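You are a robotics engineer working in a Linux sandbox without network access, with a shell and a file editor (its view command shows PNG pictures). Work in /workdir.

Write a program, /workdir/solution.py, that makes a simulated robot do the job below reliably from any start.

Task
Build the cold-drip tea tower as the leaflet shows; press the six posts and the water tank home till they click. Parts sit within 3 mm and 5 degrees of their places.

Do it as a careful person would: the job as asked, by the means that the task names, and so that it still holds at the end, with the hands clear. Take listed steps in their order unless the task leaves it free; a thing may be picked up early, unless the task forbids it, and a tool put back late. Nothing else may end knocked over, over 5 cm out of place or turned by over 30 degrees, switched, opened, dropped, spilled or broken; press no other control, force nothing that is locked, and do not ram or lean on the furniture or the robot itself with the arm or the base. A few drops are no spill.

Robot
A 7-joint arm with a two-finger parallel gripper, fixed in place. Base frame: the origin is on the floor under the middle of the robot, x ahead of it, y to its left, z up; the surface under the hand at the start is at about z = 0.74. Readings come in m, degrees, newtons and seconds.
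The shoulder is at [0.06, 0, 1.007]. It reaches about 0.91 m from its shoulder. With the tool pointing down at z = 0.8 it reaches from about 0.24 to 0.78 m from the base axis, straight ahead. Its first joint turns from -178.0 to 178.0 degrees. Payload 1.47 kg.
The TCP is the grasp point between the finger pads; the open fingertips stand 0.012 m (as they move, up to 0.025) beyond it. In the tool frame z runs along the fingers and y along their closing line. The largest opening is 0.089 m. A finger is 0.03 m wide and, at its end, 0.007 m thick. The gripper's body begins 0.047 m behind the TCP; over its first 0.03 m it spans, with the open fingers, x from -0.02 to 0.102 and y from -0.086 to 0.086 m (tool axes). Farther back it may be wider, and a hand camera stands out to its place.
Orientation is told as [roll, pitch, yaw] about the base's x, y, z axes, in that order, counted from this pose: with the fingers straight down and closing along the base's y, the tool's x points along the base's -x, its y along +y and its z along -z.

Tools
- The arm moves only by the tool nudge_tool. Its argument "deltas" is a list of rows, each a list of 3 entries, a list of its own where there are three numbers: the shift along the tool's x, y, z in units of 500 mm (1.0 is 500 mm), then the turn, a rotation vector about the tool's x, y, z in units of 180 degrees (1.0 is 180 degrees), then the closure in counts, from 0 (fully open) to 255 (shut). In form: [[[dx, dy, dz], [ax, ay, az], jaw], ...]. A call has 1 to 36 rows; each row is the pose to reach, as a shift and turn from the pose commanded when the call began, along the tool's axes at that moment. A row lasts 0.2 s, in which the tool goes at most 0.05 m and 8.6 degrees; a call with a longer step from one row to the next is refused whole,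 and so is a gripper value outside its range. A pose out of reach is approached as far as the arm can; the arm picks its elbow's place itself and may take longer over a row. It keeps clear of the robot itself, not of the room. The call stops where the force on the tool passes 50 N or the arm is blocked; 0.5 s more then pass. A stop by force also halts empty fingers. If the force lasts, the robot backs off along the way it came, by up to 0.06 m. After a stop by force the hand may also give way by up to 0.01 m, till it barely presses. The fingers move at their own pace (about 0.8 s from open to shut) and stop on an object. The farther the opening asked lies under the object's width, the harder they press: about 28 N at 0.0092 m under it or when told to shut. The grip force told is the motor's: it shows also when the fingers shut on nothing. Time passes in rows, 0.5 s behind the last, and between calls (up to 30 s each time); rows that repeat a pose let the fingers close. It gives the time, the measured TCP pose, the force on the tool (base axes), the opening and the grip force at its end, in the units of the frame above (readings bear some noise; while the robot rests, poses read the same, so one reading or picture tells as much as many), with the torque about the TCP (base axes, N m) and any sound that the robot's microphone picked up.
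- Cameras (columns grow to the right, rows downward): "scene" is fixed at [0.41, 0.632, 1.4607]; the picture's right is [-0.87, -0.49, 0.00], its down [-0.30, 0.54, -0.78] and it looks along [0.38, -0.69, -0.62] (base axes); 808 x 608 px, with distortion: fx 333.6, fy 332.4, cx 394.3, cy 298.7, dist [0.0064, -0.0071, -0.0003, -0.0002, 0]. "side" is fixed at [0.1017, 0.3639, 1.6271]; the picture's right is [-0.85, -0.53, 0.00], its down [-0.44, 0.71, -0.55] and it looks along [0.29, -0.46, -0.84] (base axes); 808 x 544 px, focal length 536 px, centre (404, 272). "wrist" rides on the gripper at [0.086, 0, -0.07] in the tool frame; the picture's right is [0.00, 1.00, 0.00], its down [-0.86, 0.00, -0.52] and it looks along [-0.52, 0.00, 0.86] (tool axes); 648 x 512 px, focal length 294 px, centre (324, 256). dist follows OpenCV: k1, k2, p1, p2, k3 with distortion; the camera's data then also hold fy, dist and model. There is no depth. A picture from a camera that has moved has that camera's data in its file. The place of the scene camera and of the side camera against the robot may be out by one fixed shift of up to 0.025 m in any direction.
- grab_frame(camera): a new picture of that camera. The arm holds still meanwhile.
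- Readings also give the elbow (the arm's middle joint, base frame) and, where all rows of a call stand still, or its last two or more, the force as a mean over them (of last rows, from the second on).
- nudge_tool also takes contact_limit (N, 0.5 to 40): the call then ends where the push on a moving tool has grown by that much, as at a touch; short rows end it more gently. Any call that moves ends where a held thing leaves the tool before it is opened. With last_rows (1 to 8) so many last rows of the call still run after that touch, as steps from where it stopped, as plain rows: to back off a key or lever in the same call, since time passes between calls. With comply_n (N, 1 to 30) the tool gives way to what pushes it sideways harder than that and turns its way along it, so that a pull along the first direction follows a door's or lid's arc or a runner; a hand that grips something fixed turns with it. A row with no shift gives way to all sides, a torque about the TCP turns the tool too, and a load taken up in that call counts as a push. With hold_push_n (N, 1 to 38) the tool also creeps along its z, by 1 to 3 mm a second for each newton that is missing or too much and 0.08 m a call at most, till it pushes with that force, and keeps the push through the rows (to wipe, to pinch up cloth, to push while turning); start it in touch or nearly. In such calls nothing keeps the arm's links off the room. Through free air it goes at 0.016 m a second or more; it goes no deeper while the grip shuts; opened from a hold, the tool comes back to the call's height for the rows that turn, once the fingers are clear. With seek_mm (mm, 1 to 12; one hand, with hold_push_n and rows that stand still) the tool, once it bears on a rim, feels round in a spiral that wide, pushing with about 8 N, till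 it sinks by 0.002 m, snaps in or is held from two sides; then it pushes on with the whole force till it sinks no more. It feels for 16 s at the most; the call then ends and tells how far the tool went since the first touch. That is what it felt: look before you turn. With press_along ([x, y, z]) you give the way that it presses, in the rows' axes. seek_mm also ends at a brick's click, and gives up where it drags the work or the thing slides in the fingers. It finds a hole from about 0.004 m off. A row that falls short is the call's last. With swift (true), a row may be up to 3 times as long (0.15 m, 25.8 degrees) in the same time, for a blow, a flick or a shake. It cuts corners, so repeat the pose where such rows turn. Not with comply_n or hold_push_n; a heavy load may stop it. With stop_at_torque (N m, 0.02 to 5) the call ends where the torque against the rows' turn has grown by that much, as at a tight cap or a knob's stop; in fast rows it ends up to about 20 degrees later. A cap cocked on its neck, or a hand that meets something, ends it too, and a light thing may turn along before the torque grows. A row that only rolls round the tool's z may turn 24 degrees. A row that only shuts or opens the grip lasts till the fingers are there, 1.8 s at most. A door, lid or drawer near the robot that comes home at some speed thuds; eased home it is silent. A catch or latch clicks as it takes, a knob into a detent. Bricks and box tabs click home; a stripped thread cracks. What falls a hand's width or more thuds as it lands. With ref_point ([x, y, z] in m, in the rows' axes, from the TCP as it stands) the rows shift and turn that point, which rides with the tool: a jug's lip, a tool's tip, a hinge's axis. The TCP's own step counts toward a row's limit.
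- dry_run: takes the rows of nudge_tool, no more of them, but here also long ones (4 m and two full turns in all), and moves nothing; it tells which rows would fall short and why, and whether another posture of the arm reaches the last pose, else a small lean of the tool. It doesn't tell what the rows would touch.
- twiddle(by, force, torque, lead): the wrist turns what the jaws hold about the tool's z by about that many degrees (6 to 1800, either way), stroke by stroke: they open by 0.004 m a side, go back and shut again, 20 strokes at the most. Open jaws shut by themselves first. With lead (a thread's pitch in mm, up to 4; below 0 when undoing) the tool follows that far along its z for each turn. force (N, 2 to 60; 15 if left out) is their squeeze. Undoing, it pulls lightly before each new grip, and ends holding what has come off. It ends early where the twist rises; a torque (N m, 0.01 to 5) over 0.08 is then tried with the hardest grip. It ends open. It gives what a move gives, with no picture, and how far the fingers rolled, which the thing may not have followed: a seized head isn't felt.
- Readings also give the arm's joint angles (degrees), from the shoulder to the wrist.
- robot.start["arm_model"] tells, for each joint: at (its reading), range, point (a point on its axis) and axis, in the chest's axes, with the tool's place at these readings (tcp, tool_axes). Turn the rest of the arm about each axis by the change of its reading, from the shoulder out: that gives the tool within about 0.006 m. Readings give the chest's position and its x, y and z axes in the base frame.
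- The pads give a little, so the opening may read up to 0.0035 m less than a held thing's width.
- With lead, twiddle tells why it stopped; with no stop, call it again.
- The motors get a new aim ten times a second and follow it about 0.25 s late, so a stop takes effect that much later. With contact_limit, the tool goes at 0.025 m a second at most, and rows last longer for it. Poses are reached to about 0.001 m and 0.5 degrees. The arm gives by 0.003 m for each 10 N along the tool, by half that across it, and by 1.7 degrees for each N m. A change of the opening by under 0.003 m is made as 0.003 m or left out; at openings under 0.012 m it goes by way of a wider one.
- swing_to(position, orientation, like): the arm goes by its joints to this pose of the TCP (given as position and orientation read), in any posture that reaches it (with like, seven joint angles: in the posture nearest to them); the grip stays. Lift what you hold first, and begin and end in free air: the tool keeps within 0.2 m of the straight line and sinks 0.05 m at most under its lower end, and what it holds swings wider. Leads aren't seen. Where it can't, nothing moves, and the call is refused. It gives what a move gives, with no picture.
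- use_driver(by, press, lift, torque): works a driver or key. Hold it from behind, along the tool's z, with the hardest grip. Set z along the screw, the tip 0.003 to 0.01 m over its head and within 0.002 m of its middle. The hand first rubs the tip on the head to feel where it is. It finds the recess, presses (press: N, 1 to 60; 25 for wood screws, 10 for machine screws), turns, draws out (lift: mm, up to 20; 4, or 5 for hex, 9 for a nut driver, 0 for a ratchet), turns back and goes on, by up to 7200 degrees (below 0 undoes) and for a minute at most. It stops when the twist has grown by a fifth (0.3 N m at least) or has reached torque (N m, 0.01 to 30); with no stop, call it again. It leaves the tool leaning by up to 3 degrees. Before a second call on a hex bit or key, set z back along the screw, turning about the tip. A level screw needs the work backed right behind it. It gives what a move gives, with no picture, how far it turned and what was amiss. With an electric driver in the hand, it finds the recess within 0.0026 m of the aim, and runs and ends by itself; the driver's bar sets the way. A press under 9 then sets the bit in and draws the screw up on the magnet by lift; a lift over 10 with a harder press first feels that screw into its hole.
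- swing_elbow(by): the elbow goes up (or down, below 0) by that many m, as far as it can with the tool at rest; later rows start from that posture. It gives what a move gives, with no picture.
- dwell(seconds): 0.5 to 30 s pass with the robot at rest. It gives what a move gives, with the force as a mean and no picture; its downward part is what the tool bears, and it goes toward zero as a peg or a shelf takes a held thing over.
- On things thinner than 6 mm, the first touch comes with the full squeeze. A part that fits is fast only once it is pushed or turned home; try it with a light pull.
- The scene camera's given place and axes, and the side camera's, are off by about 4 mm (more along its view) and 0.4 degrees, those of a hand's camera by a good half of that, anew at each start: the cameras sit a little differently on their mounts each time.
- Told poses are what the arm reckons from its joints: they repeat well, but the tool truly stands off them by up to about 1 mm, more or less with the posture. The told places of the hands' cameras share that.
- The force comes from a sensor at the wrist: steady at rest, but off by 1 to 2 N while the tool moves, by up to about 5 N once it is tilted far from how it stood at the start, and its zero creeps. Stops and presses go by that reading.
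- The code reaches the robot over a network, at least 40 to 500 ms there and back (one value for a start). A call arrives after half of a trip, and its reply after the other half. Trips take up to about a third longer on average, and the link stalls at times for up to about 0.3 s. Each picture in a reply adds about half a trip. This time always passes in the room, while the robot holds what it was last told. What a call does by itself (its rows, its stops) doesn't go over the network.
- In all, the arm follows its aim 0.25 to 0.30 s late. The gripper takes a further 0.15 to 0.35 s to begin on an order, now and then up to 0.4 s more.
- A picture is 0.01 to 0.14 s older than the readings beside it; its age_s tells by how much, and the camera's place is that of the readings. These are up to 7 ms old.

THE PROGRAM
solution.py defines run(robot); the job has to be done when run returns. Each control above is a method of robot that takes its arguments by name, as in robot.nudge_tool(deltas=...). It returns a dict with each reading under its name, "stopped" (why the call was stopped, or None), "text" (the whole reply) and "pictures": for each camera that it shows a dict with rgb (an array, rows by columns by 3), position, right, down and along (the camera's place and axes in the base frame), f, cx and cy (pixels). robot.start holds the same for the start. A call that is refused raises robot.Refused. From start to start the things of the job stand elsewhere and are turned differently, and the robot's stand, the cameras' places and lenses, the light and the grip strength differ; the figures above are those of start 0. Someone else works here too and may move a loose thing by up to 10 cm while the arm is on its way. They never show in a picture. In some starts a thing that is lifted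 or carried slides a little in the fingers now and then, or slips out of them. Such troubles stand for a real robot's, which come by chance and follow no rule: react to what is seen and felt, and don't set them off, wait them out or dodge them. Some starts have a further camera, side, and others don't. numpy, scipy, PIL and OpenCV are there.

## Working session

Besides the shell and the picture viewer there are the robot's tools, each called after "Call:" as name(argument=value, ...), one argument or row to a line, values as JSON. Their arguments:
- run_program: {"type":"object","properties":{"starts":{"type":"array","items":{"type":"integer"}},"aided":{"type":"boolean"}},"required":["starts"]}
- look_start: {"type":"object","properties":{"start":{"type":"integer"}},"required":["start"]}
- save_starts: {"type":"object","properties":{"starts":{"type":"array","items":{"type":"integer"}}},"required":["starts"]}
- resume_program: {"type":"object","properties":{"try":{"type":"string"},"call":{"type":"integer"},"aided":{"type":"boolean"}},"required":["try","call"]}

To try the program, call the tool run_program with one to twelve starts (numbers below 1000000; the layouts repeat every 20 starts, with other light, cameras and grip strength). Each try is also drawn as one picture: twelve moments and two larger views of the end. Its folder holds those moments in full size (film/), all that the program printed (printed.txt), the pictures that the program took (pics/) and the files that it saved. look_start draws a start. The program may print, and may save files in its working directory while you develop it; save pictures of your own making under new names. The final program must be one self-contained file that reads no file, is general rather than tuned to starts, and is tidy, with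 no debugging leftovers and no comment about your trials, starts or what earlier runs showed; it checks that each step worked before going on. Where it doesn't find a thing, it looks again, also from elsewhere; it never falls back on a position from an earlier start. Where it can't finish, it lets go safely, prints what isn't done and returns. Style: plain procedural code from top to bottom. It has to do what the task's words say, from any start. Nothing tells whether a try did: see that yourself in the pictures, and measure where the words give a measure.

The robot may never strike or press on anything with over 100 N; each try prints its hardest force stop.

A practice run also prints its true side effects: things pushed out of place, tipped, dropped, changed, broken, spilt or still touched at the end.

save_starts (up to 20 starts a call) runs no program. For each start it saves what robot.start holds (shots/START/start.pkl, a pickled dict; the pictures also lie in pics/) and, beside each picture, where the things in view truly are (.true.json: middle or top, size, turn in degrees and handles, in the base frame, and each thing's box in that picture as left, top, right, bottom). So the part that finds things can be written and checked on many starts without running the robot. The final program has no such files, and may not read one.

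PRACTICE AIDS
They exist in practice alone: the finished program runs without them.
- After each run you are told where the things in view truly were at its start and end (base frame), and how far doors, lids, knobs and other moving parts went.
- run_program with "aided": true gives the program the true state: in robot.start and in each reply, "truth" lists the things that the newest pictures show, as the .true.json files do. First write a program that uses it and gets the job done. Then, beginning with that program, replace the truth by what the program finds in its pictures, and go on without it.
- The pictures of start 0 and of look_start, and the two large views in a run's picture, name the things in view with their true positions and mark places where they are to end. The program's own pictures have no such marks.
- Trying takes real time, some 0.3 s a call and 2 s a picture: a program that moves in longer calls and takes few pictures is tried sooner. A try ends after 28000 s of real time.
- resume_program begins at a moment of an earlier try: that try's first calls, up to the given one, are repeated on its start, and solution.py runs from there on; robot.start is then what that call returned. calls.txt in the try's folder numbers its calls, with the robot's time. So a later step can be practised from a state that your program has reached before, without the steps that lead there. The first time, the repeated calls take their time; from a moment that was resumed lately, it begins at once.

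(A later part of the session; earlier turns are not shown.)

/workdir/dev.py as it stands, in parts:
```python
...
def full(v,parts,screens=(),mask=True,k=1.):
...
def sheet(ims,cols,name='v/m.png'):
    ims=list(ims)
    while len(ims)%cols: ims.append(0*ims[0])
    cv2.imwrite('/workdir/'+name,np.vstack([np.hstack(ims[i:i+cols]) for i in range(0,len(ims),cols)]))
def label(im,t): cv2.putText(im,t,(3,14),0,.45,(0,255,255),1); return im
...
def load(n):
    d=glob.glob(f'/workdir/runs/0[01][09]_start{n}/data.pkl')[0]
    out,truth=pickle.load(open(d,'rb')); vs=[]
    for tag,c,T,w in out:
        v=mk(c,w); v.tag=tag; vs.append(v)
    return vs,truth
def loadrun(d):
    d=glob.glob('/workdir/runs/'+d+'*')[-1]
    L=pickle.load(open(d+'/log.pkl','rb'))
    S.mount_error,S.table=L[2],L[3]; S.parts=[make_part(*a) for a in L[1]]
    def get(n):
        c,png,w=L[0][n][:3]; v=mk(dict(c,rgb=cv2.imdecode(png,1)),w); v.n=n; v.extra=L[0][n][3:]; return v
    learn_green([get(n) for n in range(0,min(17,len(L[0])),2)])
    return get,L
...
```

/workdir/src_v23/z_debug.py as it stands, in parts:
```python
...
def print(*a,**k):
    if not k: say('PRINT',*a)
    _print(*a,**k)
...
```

```bash
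cd /workdir; cat src/j_work.py
```

```text
# ---------------------------------------------------------------- building

def make_step(kind, place, depth, base, span, clicks=False):
    return SimpleNamespace(kind=kind, place=place, depth=depth, base=base, span=span, clicks=clicks)


# The leaflet's steps: the part, its place in the foot's frame, how deep it goes in, what takes it,
# the opening with which the fingertips can press on its top, and whether it clicks.
STEPS = [
    make_step("carafe", pose(15 * UP), 7, "foot", 33),
    *(make_step("thick post", turn @ pose((68, 0, 11.8)), 10.2, "foot", 0, True) for turn in THREE_WAYS),
    make_step("large shelf", pose(120.6 * UP), 13.2, "thick post", 38),
    make_step("amber glass", pose(113.4 * UP), 22.2, "large shelf", 42),
    make_step("infuser", pose(148 * UP), 35.4, "amber glass", 44),
    make_step("dish", pose(187.7 * UP), 7.3, "infuser", 45),
    *(make_step("thin post", turn @ pose((46, 0, 125)), 10.6, "large shelf", 0, True) for turn in THREE_WAYS),
    make_step("small shelf", pose(217.8 * UP), 13.2, "thin post", 24),
    make_step("nozzle", pose(211.6 * UP) @ spin(60), 21.2, "small shelf", 17),
    make_step("tank", pose(241.4 * UP), 12.2, "nozzle", 48, True),
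    make_step("lid", pose(304.3 * UP), 7.1, "tank", 0),
]


def near_posture(tool, q):
    return solve_from(tool[None], q)[0][0]


def take(part, way, views):
    """Grips a part as planned, if it is still where the views showed it, and lifts it."""
    others, part.pose = others_than(part), way.start
    set_jaw(way.opening)
    travel(near_posture(part.pose @ way.grasp @ pose(-BACK * UP), way.posture))
    view, frame = snap(), pose(middle_of(part))
    usual = refine([part], views, frame, np.full(6, 0.01), (1,), others)
    if refine([part], [view], frame, (0.7, 0.7, 0.2, 0.01, 0.01, 0.01), (3, 2, 1.4, 1), others) < 0.55 * usual:
        raise Trouble(f"the {part.kind} is no longer where it was")
    target = part.pose @ way.grasp
    if not approach(target, -target[:3, 2], (20, 6, 0)):
        settle(target)
    short = (inv(S.tool) @ target)[2, 3]
    if short > 3.5:
        rims = [(x, side * (S.opening / 2 + 8), fingertip(S.opening)) for x in range(-15, 16, 3) for side in (1, -1)]
        S.bumps.append(cKDTree(apply(S.tool, np.array(rims))))
        let_go(way.opening)
        raise Trouble(f"the hand met something on its way to the {part.kind}")
    set_jaw(way.width - 14)
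    if not way.width - 5 < S.opening < way.width + 2.5:
        let_go(way.opening)
        raise Trouble(f"the fingers did not close on the {part.kind}")
    S.held, S.width, S.grip, S.origin = part, way.width, pose(short * UP) @ inv(way.grasp), part.pose
    move(pose(15 * UP) @ S.tool, step=4)
    move(pose(25 * UP) @ S.tool, step=10)


def bring(goals, depth):
    """Brings the held part above the handiest of the goals; gives that goal, the opening to let go with, and a view."""
    others = others_than(S.held)
    for _ in range(3):
        tools, grip = goals @ inv(S.grip), S.grip
        costs, postures, openings = access(tools, S.width, others, depth + 30)
        costs += 5 * sight_cost(pose((depth + 5) * UP) @ tools, goals[0, :3, 3] + (depth + 1) * UP, others)
        best = (costs + np.abs(postures - S.q).max(1) / 200).argmin()
        if costs[best] > BLOCKED:
            raise Trouble(f"the hand cannot put the {S.held.kind} down there")
        travel(near_posture(pose((depth + 30) * UP) @ tools[best], postures[best]))
        view = snap()
        check_grip(view)
        change = inv(grip) @ S.grip
        if norm(change[:3, 3]) < 10 and norm(turn_of(change)) < 6:
            break
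    return goals[best], openings[best], view


def set_down(target, depth, inside=0 * UP):
    """Lowers the hand till the held part bears, feeling for the hole if that is too soon; tells whether it went in.

    A post hops from spot to spot for that: rubbed round, it would drag the tower along.
    Half way in, the part is shifted by the given amount.
    """
    def height():
        return S.tool[2, 3] - target[2, 3]

    hops = []
    if "post" in S.held.kind:
        hops = list(1.6 * heading(bearing(target[:3, 0]) + np.array([0, 180, 60, 240, 120, 300])))
    for shift in (0 * UP, *hops):
        settle(pose(shift + (depth + 5) * UP) @ target)
        if not approach(pose(shift) @ target, UP, (depth + 1, depth - 2, depth / 2 - 1), 5):
            approach(pose(shift + inside) @ target, UP, (depth / 2 - 2, -2, -7), 5)
        if height() > 3.5:
            push(10)
        if height() > max(3.5, depth - 3.5) and not hops:
            push(10, seek_mm=5)
        if height() < max(4.5, 0.45 * depth):
            return True
        move(pose((depth + 5 - height()) * UP) @ S.tool, step=4)
    return False


def put_aside(goals):
    """Sets the held part down on the bench, or back into the rack."""
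    goal, opening, _ = bring(goals, 15)
    approach(goal @ inv(S.grip), UP, (22,), 4)
    settle(pose(20 * UP) @ goal @ inv(S.grip))
    if "post" not in S.held.kind or tilt_of(goal) > 10:
        approach(goal @ inv(S.grip), UP, (8, 2, -4, -10), 4)
    elif not set_down(goal @ inv(S.grip), 14):
        raise Trouble("the post does not go back into the rack")
    let_go(opening)


def lower_into(step, place):
    """Lines the held part up with its place and lowers it; tells whether it has entered."""
    def target():
        return S.parts[0].pose @ place @ inv(S.grip)

    for _ in range(3):
        approach(target(), UP, (step.depth + 7,))
        settle(pose((step.depth + 6) * UP) @ target())
        view = snap()
        if not check_grip(view) and S.failures < 2:
            move(pose(30 * UP) @ S.tool, step=8)
            raise Trouble(f"it is not clear how the {step.kind} sits in the fingers")
        if not check_tower(view, step, S.held):
            break
        if set_down(target(), step.depth, 0 * UP if step.clicks else towards_axis(view, S.held)):
            return True
    move(pose(30 * UP) @ S.tool, step=8)
    return False


def press(force):
    """Presses straight down, up to a force or till there is a click, and eases off again."""
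    for share in (0.65, 1):
        if not S.clicked:
            push(share * force)
    push(2)


def press_top(part, step):
    """Presses a part home with the fingertips; tells whether they found it."""
    top = part.pose[:3, 3] + (part.shape.edges[:, 0, 2].max() + fingertip(step.span)) * UP
    tools = pose(top) @ (ALL_ROUND[:, None] @ pitch(np.array([0.0, 10]))).reshape(-1, 4, 4) @ HAND_DOWN
    costs, postures, _ = access(tools, step.span, others_than(part), 15)
    best = (costs + (180 - tilt_of(tools)) / 3).argmin()
    if costs[best] > BLOCKED:
        raise Trouble(f"the fingertips cannot get at the {part.kind}")
    set_jaw(step.span)
    travel(near_posture(pose(25 * UP) @ tools[best], postures[best]))
    settle(pose(20 * UP) @ tools[best])
    touched = approach(tools[best], UP, (6, -8), 4)
    if touched:
        press(36 if step.clicks else 10)
    move(pose(20 * UP) @ S.tool, step=8)
    return touched


def check_seat(part, step, goal, views):
    """Fits a part that has been let go of at its goal; tells whether it is lined up with it, and whether it is down."""
    raised_by = [pose(height * UP) for height in np.arange(0, step.depth + 2, 3)]
    cocked = [pose(4 * UP + tilt / 3 * way, tilt * np.cross(way, UP))
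              for way in heading(np.arange(0.0, 360, 45)) for tilt in (8, 18)]
    fits = []
    for start in raised_by + cocked:
        part.pose, tilted = goal @ start, tilt_of(start) > 1
        play = np.append(np.multiply((0.5, 0.5, 1.5, 0.5, 0.5), 1 + 4 * tilted), 2 if part.kind in KEYED else 0.01)
        fit = refine([part], views, part.pose, play, screens=tower())
        fits.append((fit - 0.05 * bool(fits) - 0.05 * tilted, part.pose))
    fit, part.pose = max(fits, key=lambda fit: fit[0])
    off = inv(goal) @ part.pose
    lined_up = fit > (0.35 if part.kind in CLEAR else 0.42) and norm(off[:2, 3]) < 2.5 and norm(turn_of(off)) < 4
    return lined_up, lined_up and -5 < off[2, 3] < 2


def finish(part, step, views):
    """Checks a part that has been let go of at its place, and presses it home if need be; tells whether it is home."""
    goals = goals_of(step)
    place = inv(S.parts[0].pose) @ goals[norm(turn_of(inv(goals) @ part.pose)).argmin()]
    pressed = False
    for look in range(3):
        if look or not views:
            views = look_at(middle_of(part), tower())
        for view in views:
            check_tower(view, step, part)
        lined_up, down = check_seat(part, step, S.parts[0].pose @ place, views)
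        if not S.clicked and lined_up and not pressed and (step.clicks or look and not down):
            pressed = press_top(part, step)
        if S.clicked or down and (pressed or not step.clicks):
            part.place, part.step, part.pose = place, step, S.parts[0].pose @ place
            if not lined_up:
                move(pose(40 * UP) @ S.tool, step=10)
                find_tower()
            return True
        if look and not lined_up:
            break
    return False


def build_in(step):
    """Puts the held part into the tower, presses it home if need be, and checks it."""
    part = S.held
    for _ in range(3):
        goal, opening, view = bring(goals_of(step), step.depth)
        place = inv(S.parts[0].pose) @ goal
        if check_tower(view, step, part) and lower_into(step, place):
            break
        find_tower()
    else:
        raise Trouble(f"the {part.kind} does not go in")
    if step.clicks:
        press(20 if "post" in part.kind else 30)  # any more, and it would slide in the fingers
    let_go(opening)
    if not finish(part, step, [snap()]):
        raise Trouble(f"the {part.kind} does not sit in its place")


def part_for(step):
    """The part to go on with: first one that got lost or lies on the foot, last one that lies askew.
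    Where none turns up, it may have fallen into its place."""
    loose = [part for part in others_than(*tower()) if part.kind == step.kind]
    if not loose:
        if S.failures < 2:
            raise Trouble(f"the {step.kind} is not to be found")
        loose = [make_part(step.kind, goals_of(step)[0])]
        S.parts += loose
    return min(loose, key=lambda part: (is_good(part), not over_foot(middle_of(part)), tilt_of(part.pose) > 10))


def locate(part):
    """Finds how a loose part lies now, and gives close views of it; forgets it if they do not show it."""
    for _ in range(2):
        views = inspect(part)
        if is_good(part):
            return views
    S.parts = others_than(part)
    raise Trouble(f"the {part.kind} is not in sight")


def in_the_way(part, step):
    """The loose part that lies on this one or leaves the hand no room, if any."""
    loose = others_than(part, *tower())
    for other in loose:
        if distance_to([other], surface_of(part) + np.array([6, 12, 20])[:, None, None] * UP).min() < -1:
            return other
    points = np.vstack([surface_of(part), surface_of(S.parts[0])])
    near = [other for other in loose if distance_to([other], points, 50.0).min() < 40]
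    if near and plan(part, step, others_than(part)).cost > BLOCKED:
        return next((other for other in near if plan(part, step, others_than(part, other)).cost < BLOCKED), None)
    return None


def work_on(step):
    """Takes a step's part to its place, or makes the move that is needed first."""
    part = part_for(step)
    off = (part.pose - goals_of(step)[0])[:3, 3]
    if norm(off[:2]) < 15 and off[2] > -15 and finish(part, step, []):
        return
    if not is_good(part):
        locate(part)
        return
    obstacle = in_the_way(part, step)
    if obstacle:
        part, step = obstacle, next(later for later in STEPS if later.kind == obstacle.kind)
    views = locate(part)
    way = plan(part, step, others_than(part), aside=bool(obstacle))
    if way.cost > BLOCKED:
        raise Trouble(f"there is no way to take the {part.kind}")
    take(part, way, views)
    if way.rest is None:
        build_in(step)
    else:
        put_aside(way.rest)


def free_hand():
    """What the hand holds goes back to where it was taken from, or else onto a clear patch of the bench."""
    if S.held:
        patches = [rests.reshape(-1, 4, 4) for rests in resting_places(S.held)]
        for goals in (S.origin @ same_poses(S.held.kind), *patches):
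            try:
                if S.held:
                    put_aside(goals)
            except (Trouble, S.robot.Refused) as trouble:
                print(f"Setting down did not work: {trouble}.")
    if S.held:
        with suppress(Trouble):
            approach(S.tool, -UP, np.linspace(0, surface_of(S.held)[:, 2].min() - S.table + 10, 8)[1:], 4)
            let_go(S.width + 10)


def steps_left():
    return [step for step in STEPS if not any(part.step is step for part in S.parts)]


def do_step(step):
    """Works on a step while it is the next one; where it keeps going wrong, the whole bench is looked over anew."""
    S.clicked, S.failures, S.bumps = False, 0, []
    for _ in range(20):
        try:
            if S.in_doubt:
                take_stock()
            work_on(step)
        except (Trouble, S.robot.Refused) as trouble:
            print(f"Trying again: {trouble}.")
            S.failures += 1
            free_hand()
            S.in_doubt = S.failures % 3 == 0 or len(S.parts) <= len(STEPS)
        if not any(first is step for first in steps_left()[:1]):
            return
        if S.failures == 8:
            break
    raise Trouble(f"the {step.kind} could not be put in")


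def run(robot):
    S.robot, S.held, S.parts, S.clutter, S.clicked = robot, None, [], None, False
    S.in_doubt, S.chance = True, np.random.default_rng(0)
    S.mount_error, S.table = np.eye(4), 740.0
    learn_arm(robot.start)
    note(robot.start)
    try:
        for _ in range(len(STEPS) + 6):
            do_step(steps_left()[0])
            if not steps_left():
                move(pose(40 * UP) @ S.tool)
                break
    except (Trouble, robot.Refused) as trouble:
        print(f"Stopping: {trouble}.")
    missing = ", ".join(step.kind for step in steps_left())
    print(f"Not built in: {missing}." if missing else "The tower is built.")
```

```bash
cd /workdir; sed -n 80,100p runs/025_start149/log.txt | cut -c1-240; sed -n 232,262p runs/025_start149/calls.txt | cut -c1-260; ls runs/025_start149 runs/025_start149/pics | head -80
```

```text
1453   approach [14.2 11.2  5.6] False off [-0.1 -0.2  5.3] 0.2 F [0.2, -0.4, 1.1]
1465    #232 nudge_tool stop: stopped in row 4: the force on the tool changed by as much as was asked; the commanded pose now lies on the ro | heard None F [-1.3, -0.1, 1.8] w 0.0279 at [ 580. -177.  986.] 
1465   approach [ 4.6 -2.  -7. ] True off [ 0.1 -0.3 -0.7] 0.2 F [-1.3, -0.1, 1.8]
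1471  tower v25 True fits 0.68 0.76 change [ 0.1 -0.4] -0.01 ERR [-1.6  0.5  1.4] tilt 0/0
1472  seat True True fits 0.82 0.83 [-0.3  0.1 -0.6  0.3  0.1 -0.1] ERR [  1.3 -20.7   1.1] tilt 0/0
1472 == nozzle (call 236)
1483 inspect nozzle 0.50->0.67 moved 0.5 tilt 0 [ 490. -439.  769.] [26, 27] ERR [ 0.  -0.2  1.1] tilt 0/0
1492 plan nozzle cost 2.4 tilt 0 open 52 [-44.  39.  -1.  91.   1.  50.  86.] 
1506   approach [20  6  0] False off [-0.   0.4 -0.4] 0.4 F [-1.0, -0.1, 0.9]
1511 PRINT Trying again: the fingers did not close on the nozzle.
1511 == nozzle (call 255)
1514    TRUTH moved drip nozzle [ 491. -433.  761.] [ 494. -542.  751.]
1519 inspect nozzle 0.67->0.69 moved 98.8 tilt 62 [ 496. -537.  758.] [29, 30] ERR [ 0.2 -1.1  0.6] tilt 62/62
1529 plan nozzle cost 8.2 tilt 60 open 52 [-49.  50.  -0.  76.  -6.  45. 117.] 
1546   approach [20  6  0] False off [-0.4 -0.7  0.2] 0.2 F [-1.0, 0.1, 1.3]
1554  took: v31 fit 0.68/0.74 shift [-0.7  0.3 -0.1] w 29.1
1563   swung [-59.  27.  16.  98.  20.  58.  94.] [-45.  26.   0.  97.  28.  61.  89.]
1572  grip v32 fits [6.9 7.1 6.9 6.5 4.6] change [-0.3  0.1  0. ] [-3.3 -0.1 -2. ] ERR [-0.8  0.4  2.1] tilt 0/1
1572  tower v32 True fits 0.71 0.77 change [ 0.5 -0.3] 0.24 ERR [-1.1  0.2  1.4] tilt 0/0
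1576   approach [28.2] False off [-0.   0.3 27.9] 0.1 F [-1.2, 0.0, -0.3]
1582  grip v33 fits [7.6 7.6 4.4 5.2 4.1] change [-0.1  0.   0.1] [-0.  0. -0.] ERR [-0.5  0.2  2.6] tilt 0/1
232 426.7 s nudge_tool
233 427.6 s nudge_tool
234 428.8 s nudge_tool
235 430.2 s nudge_tool
236 432.1 s nudge_tool
237 433.1 s nudge_tool
238 433.9 s nudge_tool
239 434.9 s nudge_tool
240 435.7 s nudge_tool
241 436.6 s nudge_tool
242 438.0 s nudge_tool
243 439.2 s nudge_tool
244 440.4 s nudge_tool
245 441.3 s nudge_tool
246 442.8 s nudge_tool
247 444.2 s nudge_tool
248 446.0 s nudge_tool
249 447.9 s nudge_tool
250 449.7 s nudge_tool
251 451.7 s nudge_tool
252 453.4 s nudge_tool
253 454.5 s dwell
254 454.6 s grab_frame
255 460.6 s swing_to
256 461.6 s dwell
257 461.8 s grab_frame
258 465.3 s swing_to
259 466.4 s dwell
260 466.6 s grab_frame
261 474.2 s nudge_tool
262 475.8 s swing_to
runs/025_start149:
calls.txt
film
film.png
log.pkl
log.txt
pics
printed.txt
solution.py
state0.pkl
state134.pkl
state184.pkl
state236.pkl
state255.pkl
state305.pkl
state363.pkl
state38.pkl
state390.pkl
state398.pkl
state83.pkl

runs/025_start149/pics:
1005_wrist.json
1005_wrist.png
1009_wrist.json
1009_wrist.png
1025_wrist.json
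1025_wrist.png
1031_wrist.json
1031_wrist.png
1034_wrist.json
1034_wrist.png
1039_wrist.json
1039_wrist.png
1056_wrist.json
1056_wrist.png
1064_wrist.json
1064_wrist.png
1078_wrist.json
1078_wrist.png
1082_wrist.json
1082_wrist.png
1085_wrist.json
1085_wrist.png
1089_wrist.json
1089_wrist.png
1100_wrist.json
1100_wrist.png
1103_wrist.json
1103_wrist.png
1109_wrist.json
1109_wrist.png
1127_wrist.json
1127_wrist.png
1134_wrist.json
1134_wrist.png
1148_wrist.json
1148_wrist.png
1151_wrist.json
1151_wrist.png
1154_wrist.json
1154_wrist.png
1163_wrist.json
1163_wrist.png
1184_wrist.json
1184_wrist.png
1191_wrist.json
1191_wrist.png
1208_wrist.json
1208_wrist.png
1211_wrist.json
1211_wrist.png
1217_wrist.json
1217_wrist.png
1222_wrist.json
1222_wrist.png
1238_wrist.json
1238_wrist.png
1243_wrist.json
1243_wrist.png
```

```bash
cd /workdir; cat src/i_plan.py; cat src/z_debug.py; cat dev.py
```

```text
# ---------------------------------------------------------------- planning grasps

# Where the fingers can take a part, the best place first:
# its width there, the height, and how far the fingertips reach past that point.
GRIPS = {
    "carafe": [(53, 38, 10), (53, 36, 5)],
    "thick post": [(21, 90, 14), (21, 70, 5), (21, 35, 5), (7, 116, 4), (12, 2.5, 4)],
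    "thin post": [(15, 78, 14), (15, 64, 4), (15, 30, 4), (7, 100, 3), (9, 2.5, 3)],
    "large shelf": [(28, 8, 5), (28, 13, 5), (28, 3, 5)],
    "small shelf": [(28, 8, 5), (28, 13, 5)],
    "amber glass": [(52, 57, 12), (52, 62, 6), (52, 35, 6)],
    "infuser": [(54, 42, 5), (54, 45, 3), (45, 15, 8)],
    "dish": [(54, 13, 4), (54, 16, 3), (54, 8.5, 4)],
    "nozzle": [(30, 35, 9), (30, 38, 5), (30, 27, 5), (14, 12, 4)],
    "tank": [(58, 47, 16), (58, 58, 10)],
    "lid": [(17.5, 22, 7), (17.5, 25, 4), (59, 9, 5)],
}
ARM_GRIPS = {"large shelf": 50, "small shelf": 44}  # how far out a shelf's arm is held
# How a part may be put aside, as a tilt and a turn about its axis. From a slant it tips over by itself,
# which serves to right a part that lies upside down.
LEANS = {kind: [(0, 0), (90, 0)] for kind in GRIPS}
LEANS.update({kind: [(0, 0), (-35, 0), (-55, 0), (-75, 0)] for kind in (*SHELVES, "dish", "lid")})
LEANS.update({kind: [(90, 0)] for kind in ("thick post", "thin post", "tank")})
LEANS.update(nozzle=[(90, 70), (90, -70), (120, 180)])
GAPS, GAP_COSTS = (22, 10, 5), (0, 1.5, 5)  # by how much the open hand is wider than the part
ALL_ROUND = spin(np.arange(0.0, 360, 15))
THREE_WAYS = spin(np.array([0.0, 120, 240]))


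def grasps_of(kind):
    """Tool poses in a part's frame from which the hand can close on it, the part's widths there, and their costs."""
    turns = ALL_ROUND[::12] if kind in SHELVES else ALL_ROUND if kind == "nozzle" else ALL_ROUND[:1]
    choices = [(rank, side, width, pose((ARM_GRIPS.get(kind, 0), 0, height)) @ turn @ pitch(tilt) @ HAND_DOWN
                @ pose((side, 0, depth - fingertip(width))))
               for rank, (width, height, depth) in enumerate(GRIPS[kind]) for side in ((0, -10, 10) if rank else (0,))
               for turn in turns for tilt in range(-165, 181, 15)]
    ranks, sides, widths, grasps = map(np.array, zip(*choices))
    slant = angle_between((grasps @ WRIST_CAMERA)[:, :3, 3], UP)  # seen end-on, a slide in the fingers hardly shows
    costs = ranks ** 2 + np.abs(sides) / 4 + (180 - tilt_of(grasps)) / 30 + np.maximum(0, 36 - slant) / 8
    for gap, back in ((2, 0), (GAPS[1], 10), (GAPS[1], 25)):
        balls = hand_balls(widths + gap)
        clearances = SHAPES[kind].distance(apply(grasps @ pose(-back * UP), balls[..., :3])) - balls[..., 3]
        costs += BLOCKED * (clearances.min(1) < 0)
    if kind == "nozzle":
        costs += np.abs(grasps[:, 0, 1])
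    return grasps[costs < BLOCKED], widths[costs < BLOCKED], costs[costs < BLOCKED]


def same_poses(kind):
    """Turns that leave a part looking the same."""
    return THREE_WAYS if kind in SHELVES else ALL_ROUND[:1] if kind == "nozzle" else ALL_ROUND


def access(tools, widths, parts, lift):
    """For tool poses of any leading shape: the cost of closing or opening the hand there, coming in from behind
    and lifting by so much; the posture; and the opening to come in with."""
    shape = tools.shape[:-2]
    tools, widths = tools.reshape(-1, 4, 4), np.broadcast_to(widths, shape).ravel()
    costs, postures, openings = np.full(len(tools), np.inf), np.zeros((len(tools), 7)), np.zeros(len(tools))
    usable = np.flatnonzero(tools[:, 2, 2] < 0.1)
    if len(usable):
        usable = usable[hand_cost(tools[usable], widths[usable], []) < BLOCKED]
    if len(usable):
        q, cost = solve(tools[usable])
        usable, q, cost = usable[cost < np.inf], q[cost < np.inf], cost[cost < np.inf]
    if len(usable):
        tools, widths = tools[usable], widths[usable]
        for away in (tools @ pose(-BACK * UP), pose(lift * UP) @ tools):
            other, reached = solve_from(away, q)
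            cost += np.where(reached, np.abs(other - q).max(1) / 40 + strain(other) / 4, np.inf)
        ways = [extra + np.max([hand_cost(tools @ pose(-back * UP), widths + gap, parts) for back in (0, 20, BACK)], 0)
                for gap, extra in zip(GAPS, GAP_COSTS)]
        lifted = np.max([hand_cost(pose(height * UP) @ tools, widths, parts) for height in (0, lift / 2, lift)], 0)
        costs[usable] = cost + arm_cost(q, parts) + np.maximum(np.min(ways, 0), lifted)
        postures[usable], openings[usable] = q, widths + np.take(GAPS, np.argmin(ways, 0))
    return costs.reshape(shape), postures.reshape(*shape, 7), openings.reshape(shape)


def goals_of(step):
    """The poses that a step's part may have in the tower."""
    return S.parts[0].pose @ step.place @ (THREE_WAYS if step.kind in KEYED else ALL_ROUND)


def resting_places(part):
    """For some clear patches of the bench: the poses in which a part may be put aside there, each with a like one."""
    spots = S.spots[::3, ::3]
    room = np.minimum(S.room[::3, ::3], distance_to(others_than(part), spots + 15 * UP, 150.0)) - part.shape.radius
    costs = np.abs(norm((spots - S.shoulder)[..., :2]) - 480) / 3 + norm(spots - middle_of(part)) / 20
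    costs -= np.minimum(room, 60)
    costs[room < 15] = np.inf
    turns = np.vstack([ALL_ROUND[::2] @ pitch(tilt) @ spin(turn) @ pose(-part.shape.middle)
                       for tilt, turn in LEANS[part.kind]])
    turns[:, 2, 3] -= apply(turns, part.shape.edges[:, 0])[..., 2].min(1)
    for _ in range(3):
        if costs.min() < np.inf:
            spot = spots.reshape(-1, 3)[costs.argmin()]
            costs[norm(spots - spot) < 100] = np.inf
            yield (pose(spot) @ turns)[:, None] @ same_poses(part.kind)[::12]


def plan(part, step, parts, aside=False):
    """The best way to take a part, past the given ones: straight to its place, or else aside for a new grasp."""
    grasps, widths, grasp_costs = grasps_of(part.kind)
    starts = part.pose @ same_poses(part.kind)
    taking, postures, openings = access(starts[:, None] @ grasps, widths, parts, 40)
    first = taking.min(0) + grasp_costs / 3 + S.failures * S.chance.random(len(grasps))
    last = access(goals_of(step)[:, None] @ grasps, widths, parts, step.depth + 30)[0].min(0) + grasp_costs
    last[widths < 15] = np.inf  # a pin or a tenon only serves to fetch a part out of a corner
    options = [(BLOCKED * aside + first + last, None)]
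    if options[0][0].min() > first.min() + 12 and first.min() < BLOCKED:
        useful = np.minimum(first, last) < BLOCKED
        for rests in resting_places(part):
            resting = np.full((len(rests), len(grasps)), np.inf)
            resting[:, useful] = access(rests[:, :, None] @ grasps[useful], widths[useful], parts, 40)[0].min(1)
            tilts = np.round(tilt_of(rests[:, :1]))
            afterwards = np.where(tilts % 90, 12 + last.min(), (resting + last).min(1, keepdims=True))
            totals = 6 + first + resting + afterwards + tilts / 45
            best = totals.min(1).argmin()
            options.append((totals[best], rests[best]))
    totals, rest = min(options, key=lambda option: option[0].min())
    grasp = totals.argmin()
    start = taking[:, grasp].argmin()
    return SimpleNamespace(cost=totals[grasp], start=starts[start], grasp=grasps[grasp], width=widths[grasp], rest=rest,
                           posture=postures[start, grasp], opening=openings[start, grasp])


import pickle, time, sys, traceback, os
LOG=[]; OUT=None; T0=time.time()
np.set_printoptions(precision=1,suppress=True,linewidth=200)
def say(*a): print('%4.0f'%(time.time()-T0),*a,file=OUT,flush=True)
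def state(): return [(p.kind,p.pose,p.place) for p in S.parts]
def dump(): pickle.dump((LOG,[(p.kind,p.pose) for p in S.parts],S.mount_error,S.table),open('log.pkl','wb'))
CALLS=[0]; TRUTH={}
class Spy:
    def __init__(s,r): s.r=r; s.Refused=r.Refused; s.start=r.start
    def __getattr__(s,n):
        def f(**k):
            try: r=getattr(s.r,n)(**k)
            except s.Refused as e: say('   REFUSED',n,str(e)[:150],S.q.round(),np.round(k.get('like',0)),np.round(k.get('position',0),2)*1000); raise
            CALLS[0]+=1; S.last=r if 'force' in r else S.last
            if r.get('stopped') or r.get('heard'): say('   #%d'%CALLS[0],n,'stop:',str(r.get('stopped'))[:110],'| heard',r.get('heard'),'F',r.get('force'),'w',r.get('opening'),'at',np.round(r.get('position'),3)*1000,np.round(r.get('joint angles')) if 'asked' not in str(r.get('stopped')) else '')
            return r
        return f
def snap():
    note(S.robot.dwell(seconds=0.5)); r=S.robot.grab_frame(camera="wrist"); c=r["pictures"]["wrist"]
    v=make_view(c,S.opening); v.n=len(LOG)
    LOG.append(({k:x for k,x in c.items() if k!='rgb'},cv2.imencode('.png',c['rgb'])[1],S.opening,state(),(S.held.kind,S.grip) if S.held else None,r.get('truth')))
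    tr=r.get('truth') or []
    if isinstance(tr,dict): tr=tr.get('things',[])
    TRUTH['now']=tr
    for t in tr:
        if 'post' in t['name'] or 'centre' not in t: continue
        c=1000*np.array(t['centre']); o=TRUTH.get(t['name'])
        if o is not None and norm(o-c)>6 and c[2]<800 and not (S.held and S.held.kind==NAMES.get(t['name'])): say('   TRUTH moved',t['name'],o,c)
        TRUTH[t['name']]=c
    return v
NAMES={'tower foot':'foot','small carafe':'carafe','large oak shelf':'large shelf','amber brewing glass':'amber glass','steel infuser':'infuser','drip dish':'dish','small oak shelf':'small shelf','drip nozzle':'nozzle','tank lid':'lid','thick post':'thick post','thin post':'thin post','water tank':'tank'}
def err(p):
    ts=[t for t in TRUTH.get('now',[]) if NAMES.get(t['name'])==p.kind]
    if not ts: return ''
    e=p.shape.edges[:,0]; c=apply(p.pose,((e.min(0)+e.max(0))/2)[None])[0]
    t=min(ts,key=lambda t:norm(1000*np.array(t['centre'])-c))
    return 'ERR %s tilt %.0f/%s'%(c-1000*np.array(t['centre']),tilt_of(p.pose),t.get('tilt'))
def wrap(name,after,before=lambda *a,**k:None):
    f=globals()[name]
    def g(*a,**k):
        b=before(*a,**k); r=f(*a,**k); after(b,r,*a,**k); return r
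    globals()[name]=g
FITS=[]
wrap('refine',lambda b,r,*a,**k:FITS.append(r))
def six(T): return np.r_[T[:3,3],turn_of(T)]
wrap('inspect',lambda b,r,p,*a:say('inspect %s %.2f->%.2f moved %.1f tilt %.0f'%(p.kind,b[0],p.score,norm(b[1]-middle_of(p)),tilt_of(p.pose)),middle_of(p).round(),[x.n for x in r],err(p)),lambda p,*a:(p.score,middle_of(p)))
wrap('plan',lambda b,r,p,*a,**k:say('plan %s cost %.1f tilt %.0f open %.0f'%(p.kind,r.cost,180-tilt_of(r.grasp),r.opening),r.posture.round(),'' if r.rest is None else ('REST',r.rest[0][:3,3],tilt_of(r.rest[0]))))
wrap('take',lambda b,r,p,w,v:say(' took: v%d fit %.2f/%.2f shift'%(len(LOG)-1,FITS[-1],FITS[-2]),S.origin[:3,3]-w.start[:3,3],'w %.1f'%S.opening))
wrap('check_grip',lambda b,r,v:say(' grip v%d fits'%v.n,np.array(FITS[b[1]:b[1]+5])*10,'change',(S.grip[:3,3]-b[0][:3,3]),turn_of(S.grip@inv(b[0])),err(S.held)),lambda v:(S.grip,len(FITS)))
wrap('check_tower',lambda b,r,v,*a:say(' tower v%d'%v.n,r,'fits %.2f %.2f'%(FITS[-2],FITS[-1]),'change',S.parts[0].pose[:2,3]-b[:2,3],'%.2f'%turn_of(S.parts[0].pose@inv(b))[2],err(S.parts[0])),lambda *a:S.parts[0].pose)
wrap('approach',lambda b,r,T,way,st,*a:say('  approach',np.array(st),r,'off',S.tool[:3,3]-T[:3,3],'%.1f'%norm(turn_of(inv(T)@S.tool)),'F',S.last['force']))
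wrap('push',lambda b,r,f,**k:say('  push',f,k,'moved',S.tool[:3,3]-b,'F',S.last['force'],[l for l in S.last['text'].split('\n') if 'mm' in l or 'felt' in l or 'sank' in l] if k else ''),lambda *a,**k:S.tool[:3,3])
wrap('check_seat',lambda b,r,p,st,g,v:say(' seat',bool(r[0]),bool(r[1]),'fits %.2f %.2f'%(FITS[b],max(FITS[b+1:])),six(inv(g)@p.pose),err(p)),lambda *a:len(FITS))
wrap('carry_to',lambda b,r,q:np.abs(S.q-q).max()>5 and say('  carried, off',(S.q-q).round()))
wrap('swing',lambda b,r,q,*a:S.held and say('  swung',b.round(),q.round()),lambda *a:S.q)
wrap('towards_axis',lambda b,r,*a:say(' to axis fit %.2f'%FITS[-1],r))
wrap('press_top',lambda *a:say(' pressed top'))
wrap('find_tower',lambda b,r:say(' find_tower',six(inv(b)@S.parts[0].pose)),lambda:S.parts[0].pose)
wrap('take_stock',lambda b,r:(say('stock table %.1f'%S.table,six(S.mount_error),' '.join('%s %.2f'%(p.kind[:5],p.score) for p in S.parts)),dump()))
wrap('give_up_grip',lambda *a:0,lambda:say('SLIP',S.held.kind,'at',middle_of(S.held),'low %.0f'%(surface_of(S.held)[:,2].min()-S.table),'from',S.origin[:3,3],'foot',S.parts[0].pose[:2,3]))
def keep(step):
    say('== %s (call %d)'%(step.kind,CALLS[0]))
    pickle.dump(dict(parts=state(),mount_error=S.mount_error,table=S.table,green=S.green,clutter=np.float16(S.clutter),spots=S.spots,room=S.room,jaw=S.jaw),open('state%d.pkl'%CALLS[0],'wb'))
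wrap('work_on',lambda *a:dump(),keep)
_run=run
_print=print
def print(*a,**k):
    if not k: say('PRINT',*a)
    _print(*a,**k)
def run(robot):
    global OUT,take_stock,steps_left
    OUT=open('log.txt','w'); S.last=robot.start
    if robot.start['clock']>1:
        d=pickle.load(open(open('/workdir/resume.txt').read().strip(),'rb')); stock=take_stock
        def take_stock():
            global take_stock
            take_stock=stock
            for k,T,pl in d.pop('parts'): S.parts.append(make_part(k,T)); S.parts[-1].place=pl; S.parts[-1].score=.5
            for p in tower()[1:]: p.step=min((s for s in STEPS if s.kind==p.kind),key=lambda s:norm(s.place[:3,3]-p.place[:3,3]))
            S.__dict__.update(d); S.clutter=np.float32(S.clutter); S.in_doubt=False
        built=sum(p[2] is not None for p in d['parts'])-1; left=steps_left
        def steps_left(): return left() if S.parts else STEPS[built:]
    try: _run(Spy(robot))
    except Exception: say(traceback.format_exc()); raise
    finally: dump()
    _print('real time %.0f'%(time.time()-T0))
import glob,pickle,time,json,os,sys
_src=''.join(open(f).read() for f in sorted(glob.glob('/workdir/src/[a-w]_*.py')))
exec(compile(_src,'/workdir/main.py','exec')); open('/workdir/main.py','w').write(_src)
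S.mount_error=np.eye(4); S.table=740.; S.held=None; S.clutter=None; S.parts=[]; S.bumps=[]; S.failures=0
learn_arm(pickle.load(open('/workdir/shots/0/start.pkl','rb')))
def mk(c,w=89.):
    v=make_view(c,w); v.rgb=c['rgb']; return v
def crop(v,parts,centre=None,half=60,size=320,screens=(),mask=False):
    centre=middle_of(parts[0]) if centre is None else centre
    uv,d=project(v,centre); k=size/2/(half*v.focal/d)
    M=np.array([[k,0,size/2-uv[0]*k],[0,k,size/2-uv[1]*k]])
    im=v.rgb[...,::-1].copy()
    if mask: im[...,2]=np.where(v.open==0,np.minimum(255,im[...,2]+60.),im[...,2])
    im=cv2.warpAffine(im,M,(size,size),flags=cv2.INTER_CUBIC)
    if parts:
      e=visible_edges(v,parts,list(screens))
      if len(e):
        o,w,_=match_edges(v,e,.7)
        for p,ww in zip(project(v,e[:,0])[0]@M[:,:2].T+M[:,2],w): cv2.circle(im,(int(p[0]*16),int(p[1]*16)),14,(0,255,0) if ww>.4 else (255,0,255),-1,cv2.LINE_AA,4)
    return im
def full(v,parts,screens=(),mask=True,k=1.):
    im=v.rgb[...,::-1].copy()
    if mask: im[...,2]=np.where(v.open==0,np.minimum(255,im[...,2]+60.),im[...,2])
    im=cv2.resize(im,None,fx=k,fy=k,interpolation=cv2.INTER_CUBIC)
    if parts:
      e=visible_edges(v,parts,list(screens))
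      if len(e):
        o,w,_=match_edges(v,e,.7)
        for p,ww in zip((project(v,e[:,0])[0]+.5)*k-.5,w): cv2.circle(im,(int(p[0]*16),int(p[1]*16)),10,(0,255,0) if ww>.4 else (255,0,255),-1,cv2.LINE_AA,4)
    return im
def sheet(ims,cols,name='v/m.png'):
    ims=list(ims)
    while len(ims)%cols: ims.append(0*ims[0])
    cv2.imwrite('/workdir/'+name,np.vstack([np.hstack(ims[i:i+cols]) for i in range(0,len(ims),cols)]))
def label(im,t): cv2.putText(im,t,(3,14),0,.45,(0,255,255),1); return im
np.set_printoptions(precision=2,suppress=True,linewidth=170)
NAMES={'tower foot':'foot','small carafe':'carafe','large oak shelf':'large shelf','amber brewing glass':'amber glass','steel infuser':'infuser','drip dish':'dish','small oak shelf':'small shelf','drip nozzle':'nozzle','tank lid':'lid','thick post':'thick post','thin post':'thin post','water tank':'tank'}
def load(n):
    d=glob.glob(f'/workdir/runs/0[01][09]_start{n}/data.pkl')[0]
    out,truth=pickle.load(open(d,'rb')); vs=[]
    for tag,c,T,w in out:
        v=mk(c,w); v.tag=tag; vs.append(v)
    return vs,truth
def loadrun(d):
    d=glob.glob('/workdir/runs/'+d+'*')[-1]
    L=pickle.load(open(d+'/log.pkl','rb'))
    S.mount_error,S.table=L[2],L[3]; S.parts=[make_part(*a) for a in L[1]]
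    def get(n):
        c,png,w=L[0][n][:3]; v=mk(dict(c,rgb=cv2.imdecode(png,1)),w); v.n=n; v.extra=L[0][n][3:]; return v
    learn_green([get(n) for n in range(0,min(17,len(L[0])),2)])
    return get,L
def handview(h):
    S.mount_error,S.table=h['mount'],h['table']
    v=mk(dict(h['c'],rgb=cv2.imdecode(h['png'],1)),h['w']); v.n=h['n']
    p=make_part(h['kind'],v.tool@h['grip'])
    S.parts=[]
    for k,T,pl in h['st']:
        if k==h['kind'] and pl is None and norm(T[:3,3]-p.pose[:3,3])<60: continue
        S.parts.append(make_part(k,T)); S.parts[-1].place=pl
    S.parts.append(p); S.held,S.grip,S.width=p,h['grip'],GRIPS[p.kind][0][0]
    return v,p
def loadstate(run,call):
    d=pickle.load(open(glob.glob(f'/workdir/runs/{run}*/state{call}.pkl')[0],'rb')); S.parts=[]; S.held=None; S.chance=np.random.default_rng(0)
    for k,T,pl in d.pop('parts'): S.parts.append(make_part(k,T)); S.parts[-1].place=pl; S.parts[-1].score=.5
    for p in tower()[1:]: p.step=min((s for s in STEPS if s.kind==p.kind),key=lambda s:norm(s.place[:3,3]-p.place[:3,3]))
    S.__dict__.update(d); S.clutter=np.float32(S.clutter)
def held_goal(part,step,way):
    S.held,S.width,S.grip,S.opening=part,way.width,inv(way.grasp),way.width
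    S.tool=pose(40*UP)@way.start@way.grasp; S.q=near_posture(S.tool,way.posture); part.pose=S.tool@S.grip
    goals,depth=(goals_of(step),step.depth) if way.rest is None else (way.rest,15)
    tools=goals@inv(S.grip); costs,postures,_=access(tools,S.width,others_than(part),depth+30)
    costs += 5 * sight_cost(pose((depth + 5) * UP) @ tools, goals[0, :3, 3] + (depth + 1) * UP, others_than(part))
    best=(costs+np.abs(postures-S.q).max(1)/200).argmin(); return near_posture(pose((depth+30)*UP)@tools[best],postures[best])
```

```bash
cd /workdir; export OMP_NUM_THREADS=1 OPENBLAS_NUM_THREADS=1; cat > u37.py <<'E'
from dev import *
get,L=loadrun('025_start149')
ims=[]
for n in (26,27,28,29):
    v=get(n); ims.append(label(full(v,[],mask=False),str(n)))
    tr=v.extra[2]
    if isinstance(tr,dict): tr=tr.get('things',[])
    for t in tr:
        if 'nozzle' in t['name']: print(n,t)
    for k,T,pl in v.extra[0]:
        if k=='nozzle': print(T)
    print(v.tool)
sheet(ims,2)
E
python u37.py; cat runs/025_start149/printed.txt
```

```text
26 {'name': 'drip nozzle', 'centre': [0.491, -0.433, 0.761], 'size': [0.03, 0.042, 0.042], 'yaw': 167.0, 'tilt': 0, 'foot_top_z': [0.74, 0.782]}
[[   0.22   -0.98   -0.    489.46]
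 [   0.98    0.22    0.   -439.28]
 [  -0.     -0.      1.    741.39]
 [   0.      0.      0.      1.  ]]
[[   0.93    0.26   -0.25  512.63]
 [   0.25   -0.97   -0.07 -432.97]
 [  -0.26    0.     -0.97  903.54]
 [   0.      0.      0.      1.  ]]
27 {'name': 'drip nozzle', 'centre': [0.491, -0.433, 0.761], 'size': [0.03, 0.042, 0.042], 'yaw': 167.0, 'tilt': 0, 'foot_top_z': [0.74, 0.782]}
[[   0.22   -0.98   -0.    489.46]
 [   0.98    0.22    0.   -439.28]
 [  -0.     -0.      1.    741.39]
 [   0.      0.      0.      1.  ]]
[[  -0.25   -0.97    0.07  482.53]
 [  -0.93    0.26    0.25 -463.3 ]
 [  -0.26   -0.     -0.97  904.35]
 [   0.      0.      0.      1.  ]]
28 {'name': 'drip nozzle', 'centre': [0.491, -0.433, 0.761], 'size': [0.03, 0.042, 0.042], 'yaw': 167.0, 'tilt': 0, 'foot_top_z': [0.74, 0.782]}
[[   0.22   -0.98   -0.    489.72]
 [   0.98    0.22    0.   -439.1 ]
 [   0.     -0.      1.    741.07]
 [   0.      0.      0.      1.  ]]
[[  -0.67   -0.74    0.    489.27]
 [  -0.74    0.67   -0.   -438.51]
 [   0.     -0.     -1.    847.27]
 [   0.      0.      0.      1.  ]]
29 {'name': 'drip nozzle', 'centre': [0.494, -0.542, 0.751], 'size': [0.03, 0.042, 0.042], 'yaw': 78.0, 'tilt': 62, 'foot_top_z': [0.72, 0.781]}
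[[   0.22   -0.98   -0.    489.01]
 [   0.98    0.22   -0.   -438.96]
 [   0.     -0.      1.    741.02]
 [   0.      0.      0.      1.  ]]
[[  -0.68   -0.71    0.18  471.82]
 [  -0.69    0.7     0.18 -456.21]
 [  -0.26    0.     -0.97  903.45]
 [   0.      0.      0.      1.  ]]
Trying again: the fingers did not close on the nozzle.
Trying again: the lid slipped out of the fingers.
The tower is built.
real time 1857
```

View /workdir/v/m.png

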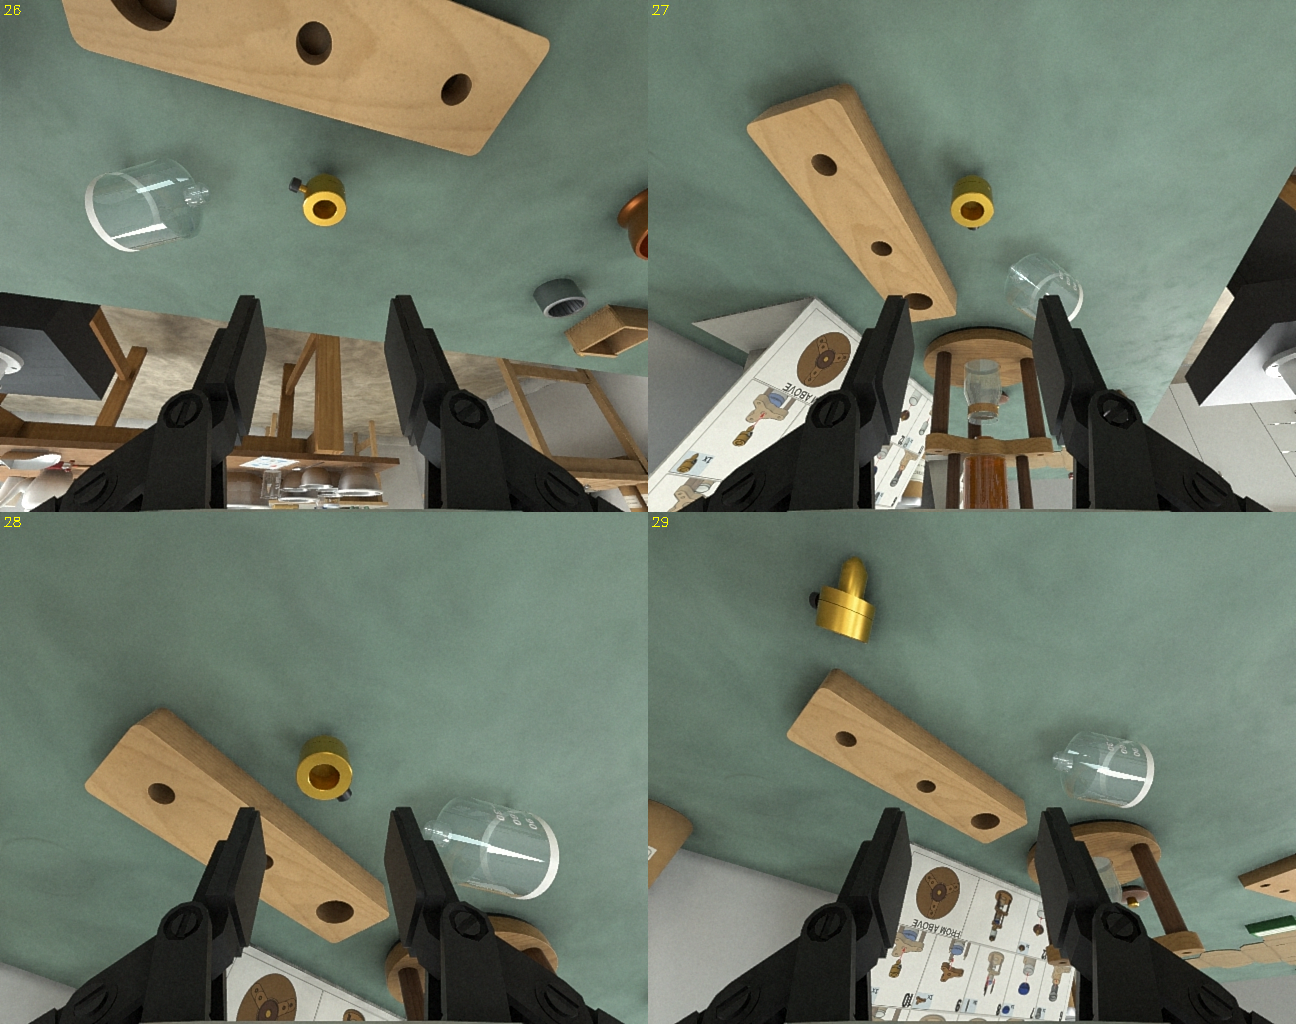

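```bash
cd /workdir; python - <<'E'
import json,glob
for n in range(20):
    seen=False
    for f in sorted(glob.glob(f'shots/{n}/pics/*.true.json')):
        d=json.load(open(f))
        if isinstance(d,dict): d=d.get('things',[])
        for t in d:
            if 'nozzle' in t['name'] and not seen: print(n,t.get('centre'),t.get('tilt'),t.get('foot_top_z')); seen=True
E
grep -n "nozzle" runs/024_start149/log.txt | cut -c1-200 | head; grep -h "did not close" runs/0[12]*/printed.txt | sort | uniq -c; grep -l "did not close" runs/0[12]*/printed.txt
```

```text
0 [0.232, -0.515, 0.761] 0 [0.74, 0.782]
1 [0.537, 0.385, 0.761] 0 [0.74, 0.782]
2 [0.662, -0.335, 0.761] 0 [0.74, 0.782]
3 [0.482, -0.367, 0.761] 0 [0.74, 0.782]
4 [0.737, 0.141, 0.753] 90 [0.73, 0.775]
5 [0.675, -0.254, 0.761] 0 [0.74, 0.782]
6 [0.774, 0.348, 0.761] 0 [0.74, 0.782]
7 [0.662, -0.441, 0.761] 0 [0.74, 0.782]
8 [0.741, 0.318, 0.761] 0 [0.74, 0.782]
9 [0.491, -0.433, 0.761] 0 [0.74, 0.782]
10 [0.823, 0.363, 0.753] 90 [0.73, 0.775]
11 [0.349, -0.161, 0.761] 0 [0.74, 0.782]
12 [0.48, -0.583, 0.761] 0 [0.74, 0.782]
13 [0.823, 0.368, 0.761] 0 [0.74, 0.782]
14 [0.658, 0.342, 0.761] 0 [0.74, 0.782]
15 [0.463, 0.087, 0.761] 0 [0.74, 0.782]
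16 [0.467, -0.244, 0.761] 0 [0.74, 0.782]
17 [0.537, 0.44, 0.761] 0 [0.74, 0.782]
18 [0.675, 0.404, 0.761] 0 [0.74, 0.782]
19 [0.545, 0.25, 0.761] 0 [0.74, 0.782]
273:2073 PRINT Not built in: thin post, thin post, small shelf, nozzle, tank, lid.
      3 Trying again: the fingers did not close on the carafe.
      2 Trying again: the fingers did not close on the dish.
      1 Trying again: the fingers did not close on the infuser.
      1 Trying again: the fingers did not close on the large shelf.
      1 Trying again: the fingers did not close on the nozzle.
      4 Trying again: the fingers did not close on the tank.
     11 Trying again: the fingers did not close on the thick post.
runs/015_start77/printed.txt
runs/018_start93/printed.txt
runs/019_start84/printed.txt
runs/019_start86/printed.txt
runs/019_start96/printed.txt
runs/019_start99/printed.txt
runs/021_start108/printed.txt
runs/024_start146/printed.txt
runs/025_start149/printed.txt
```

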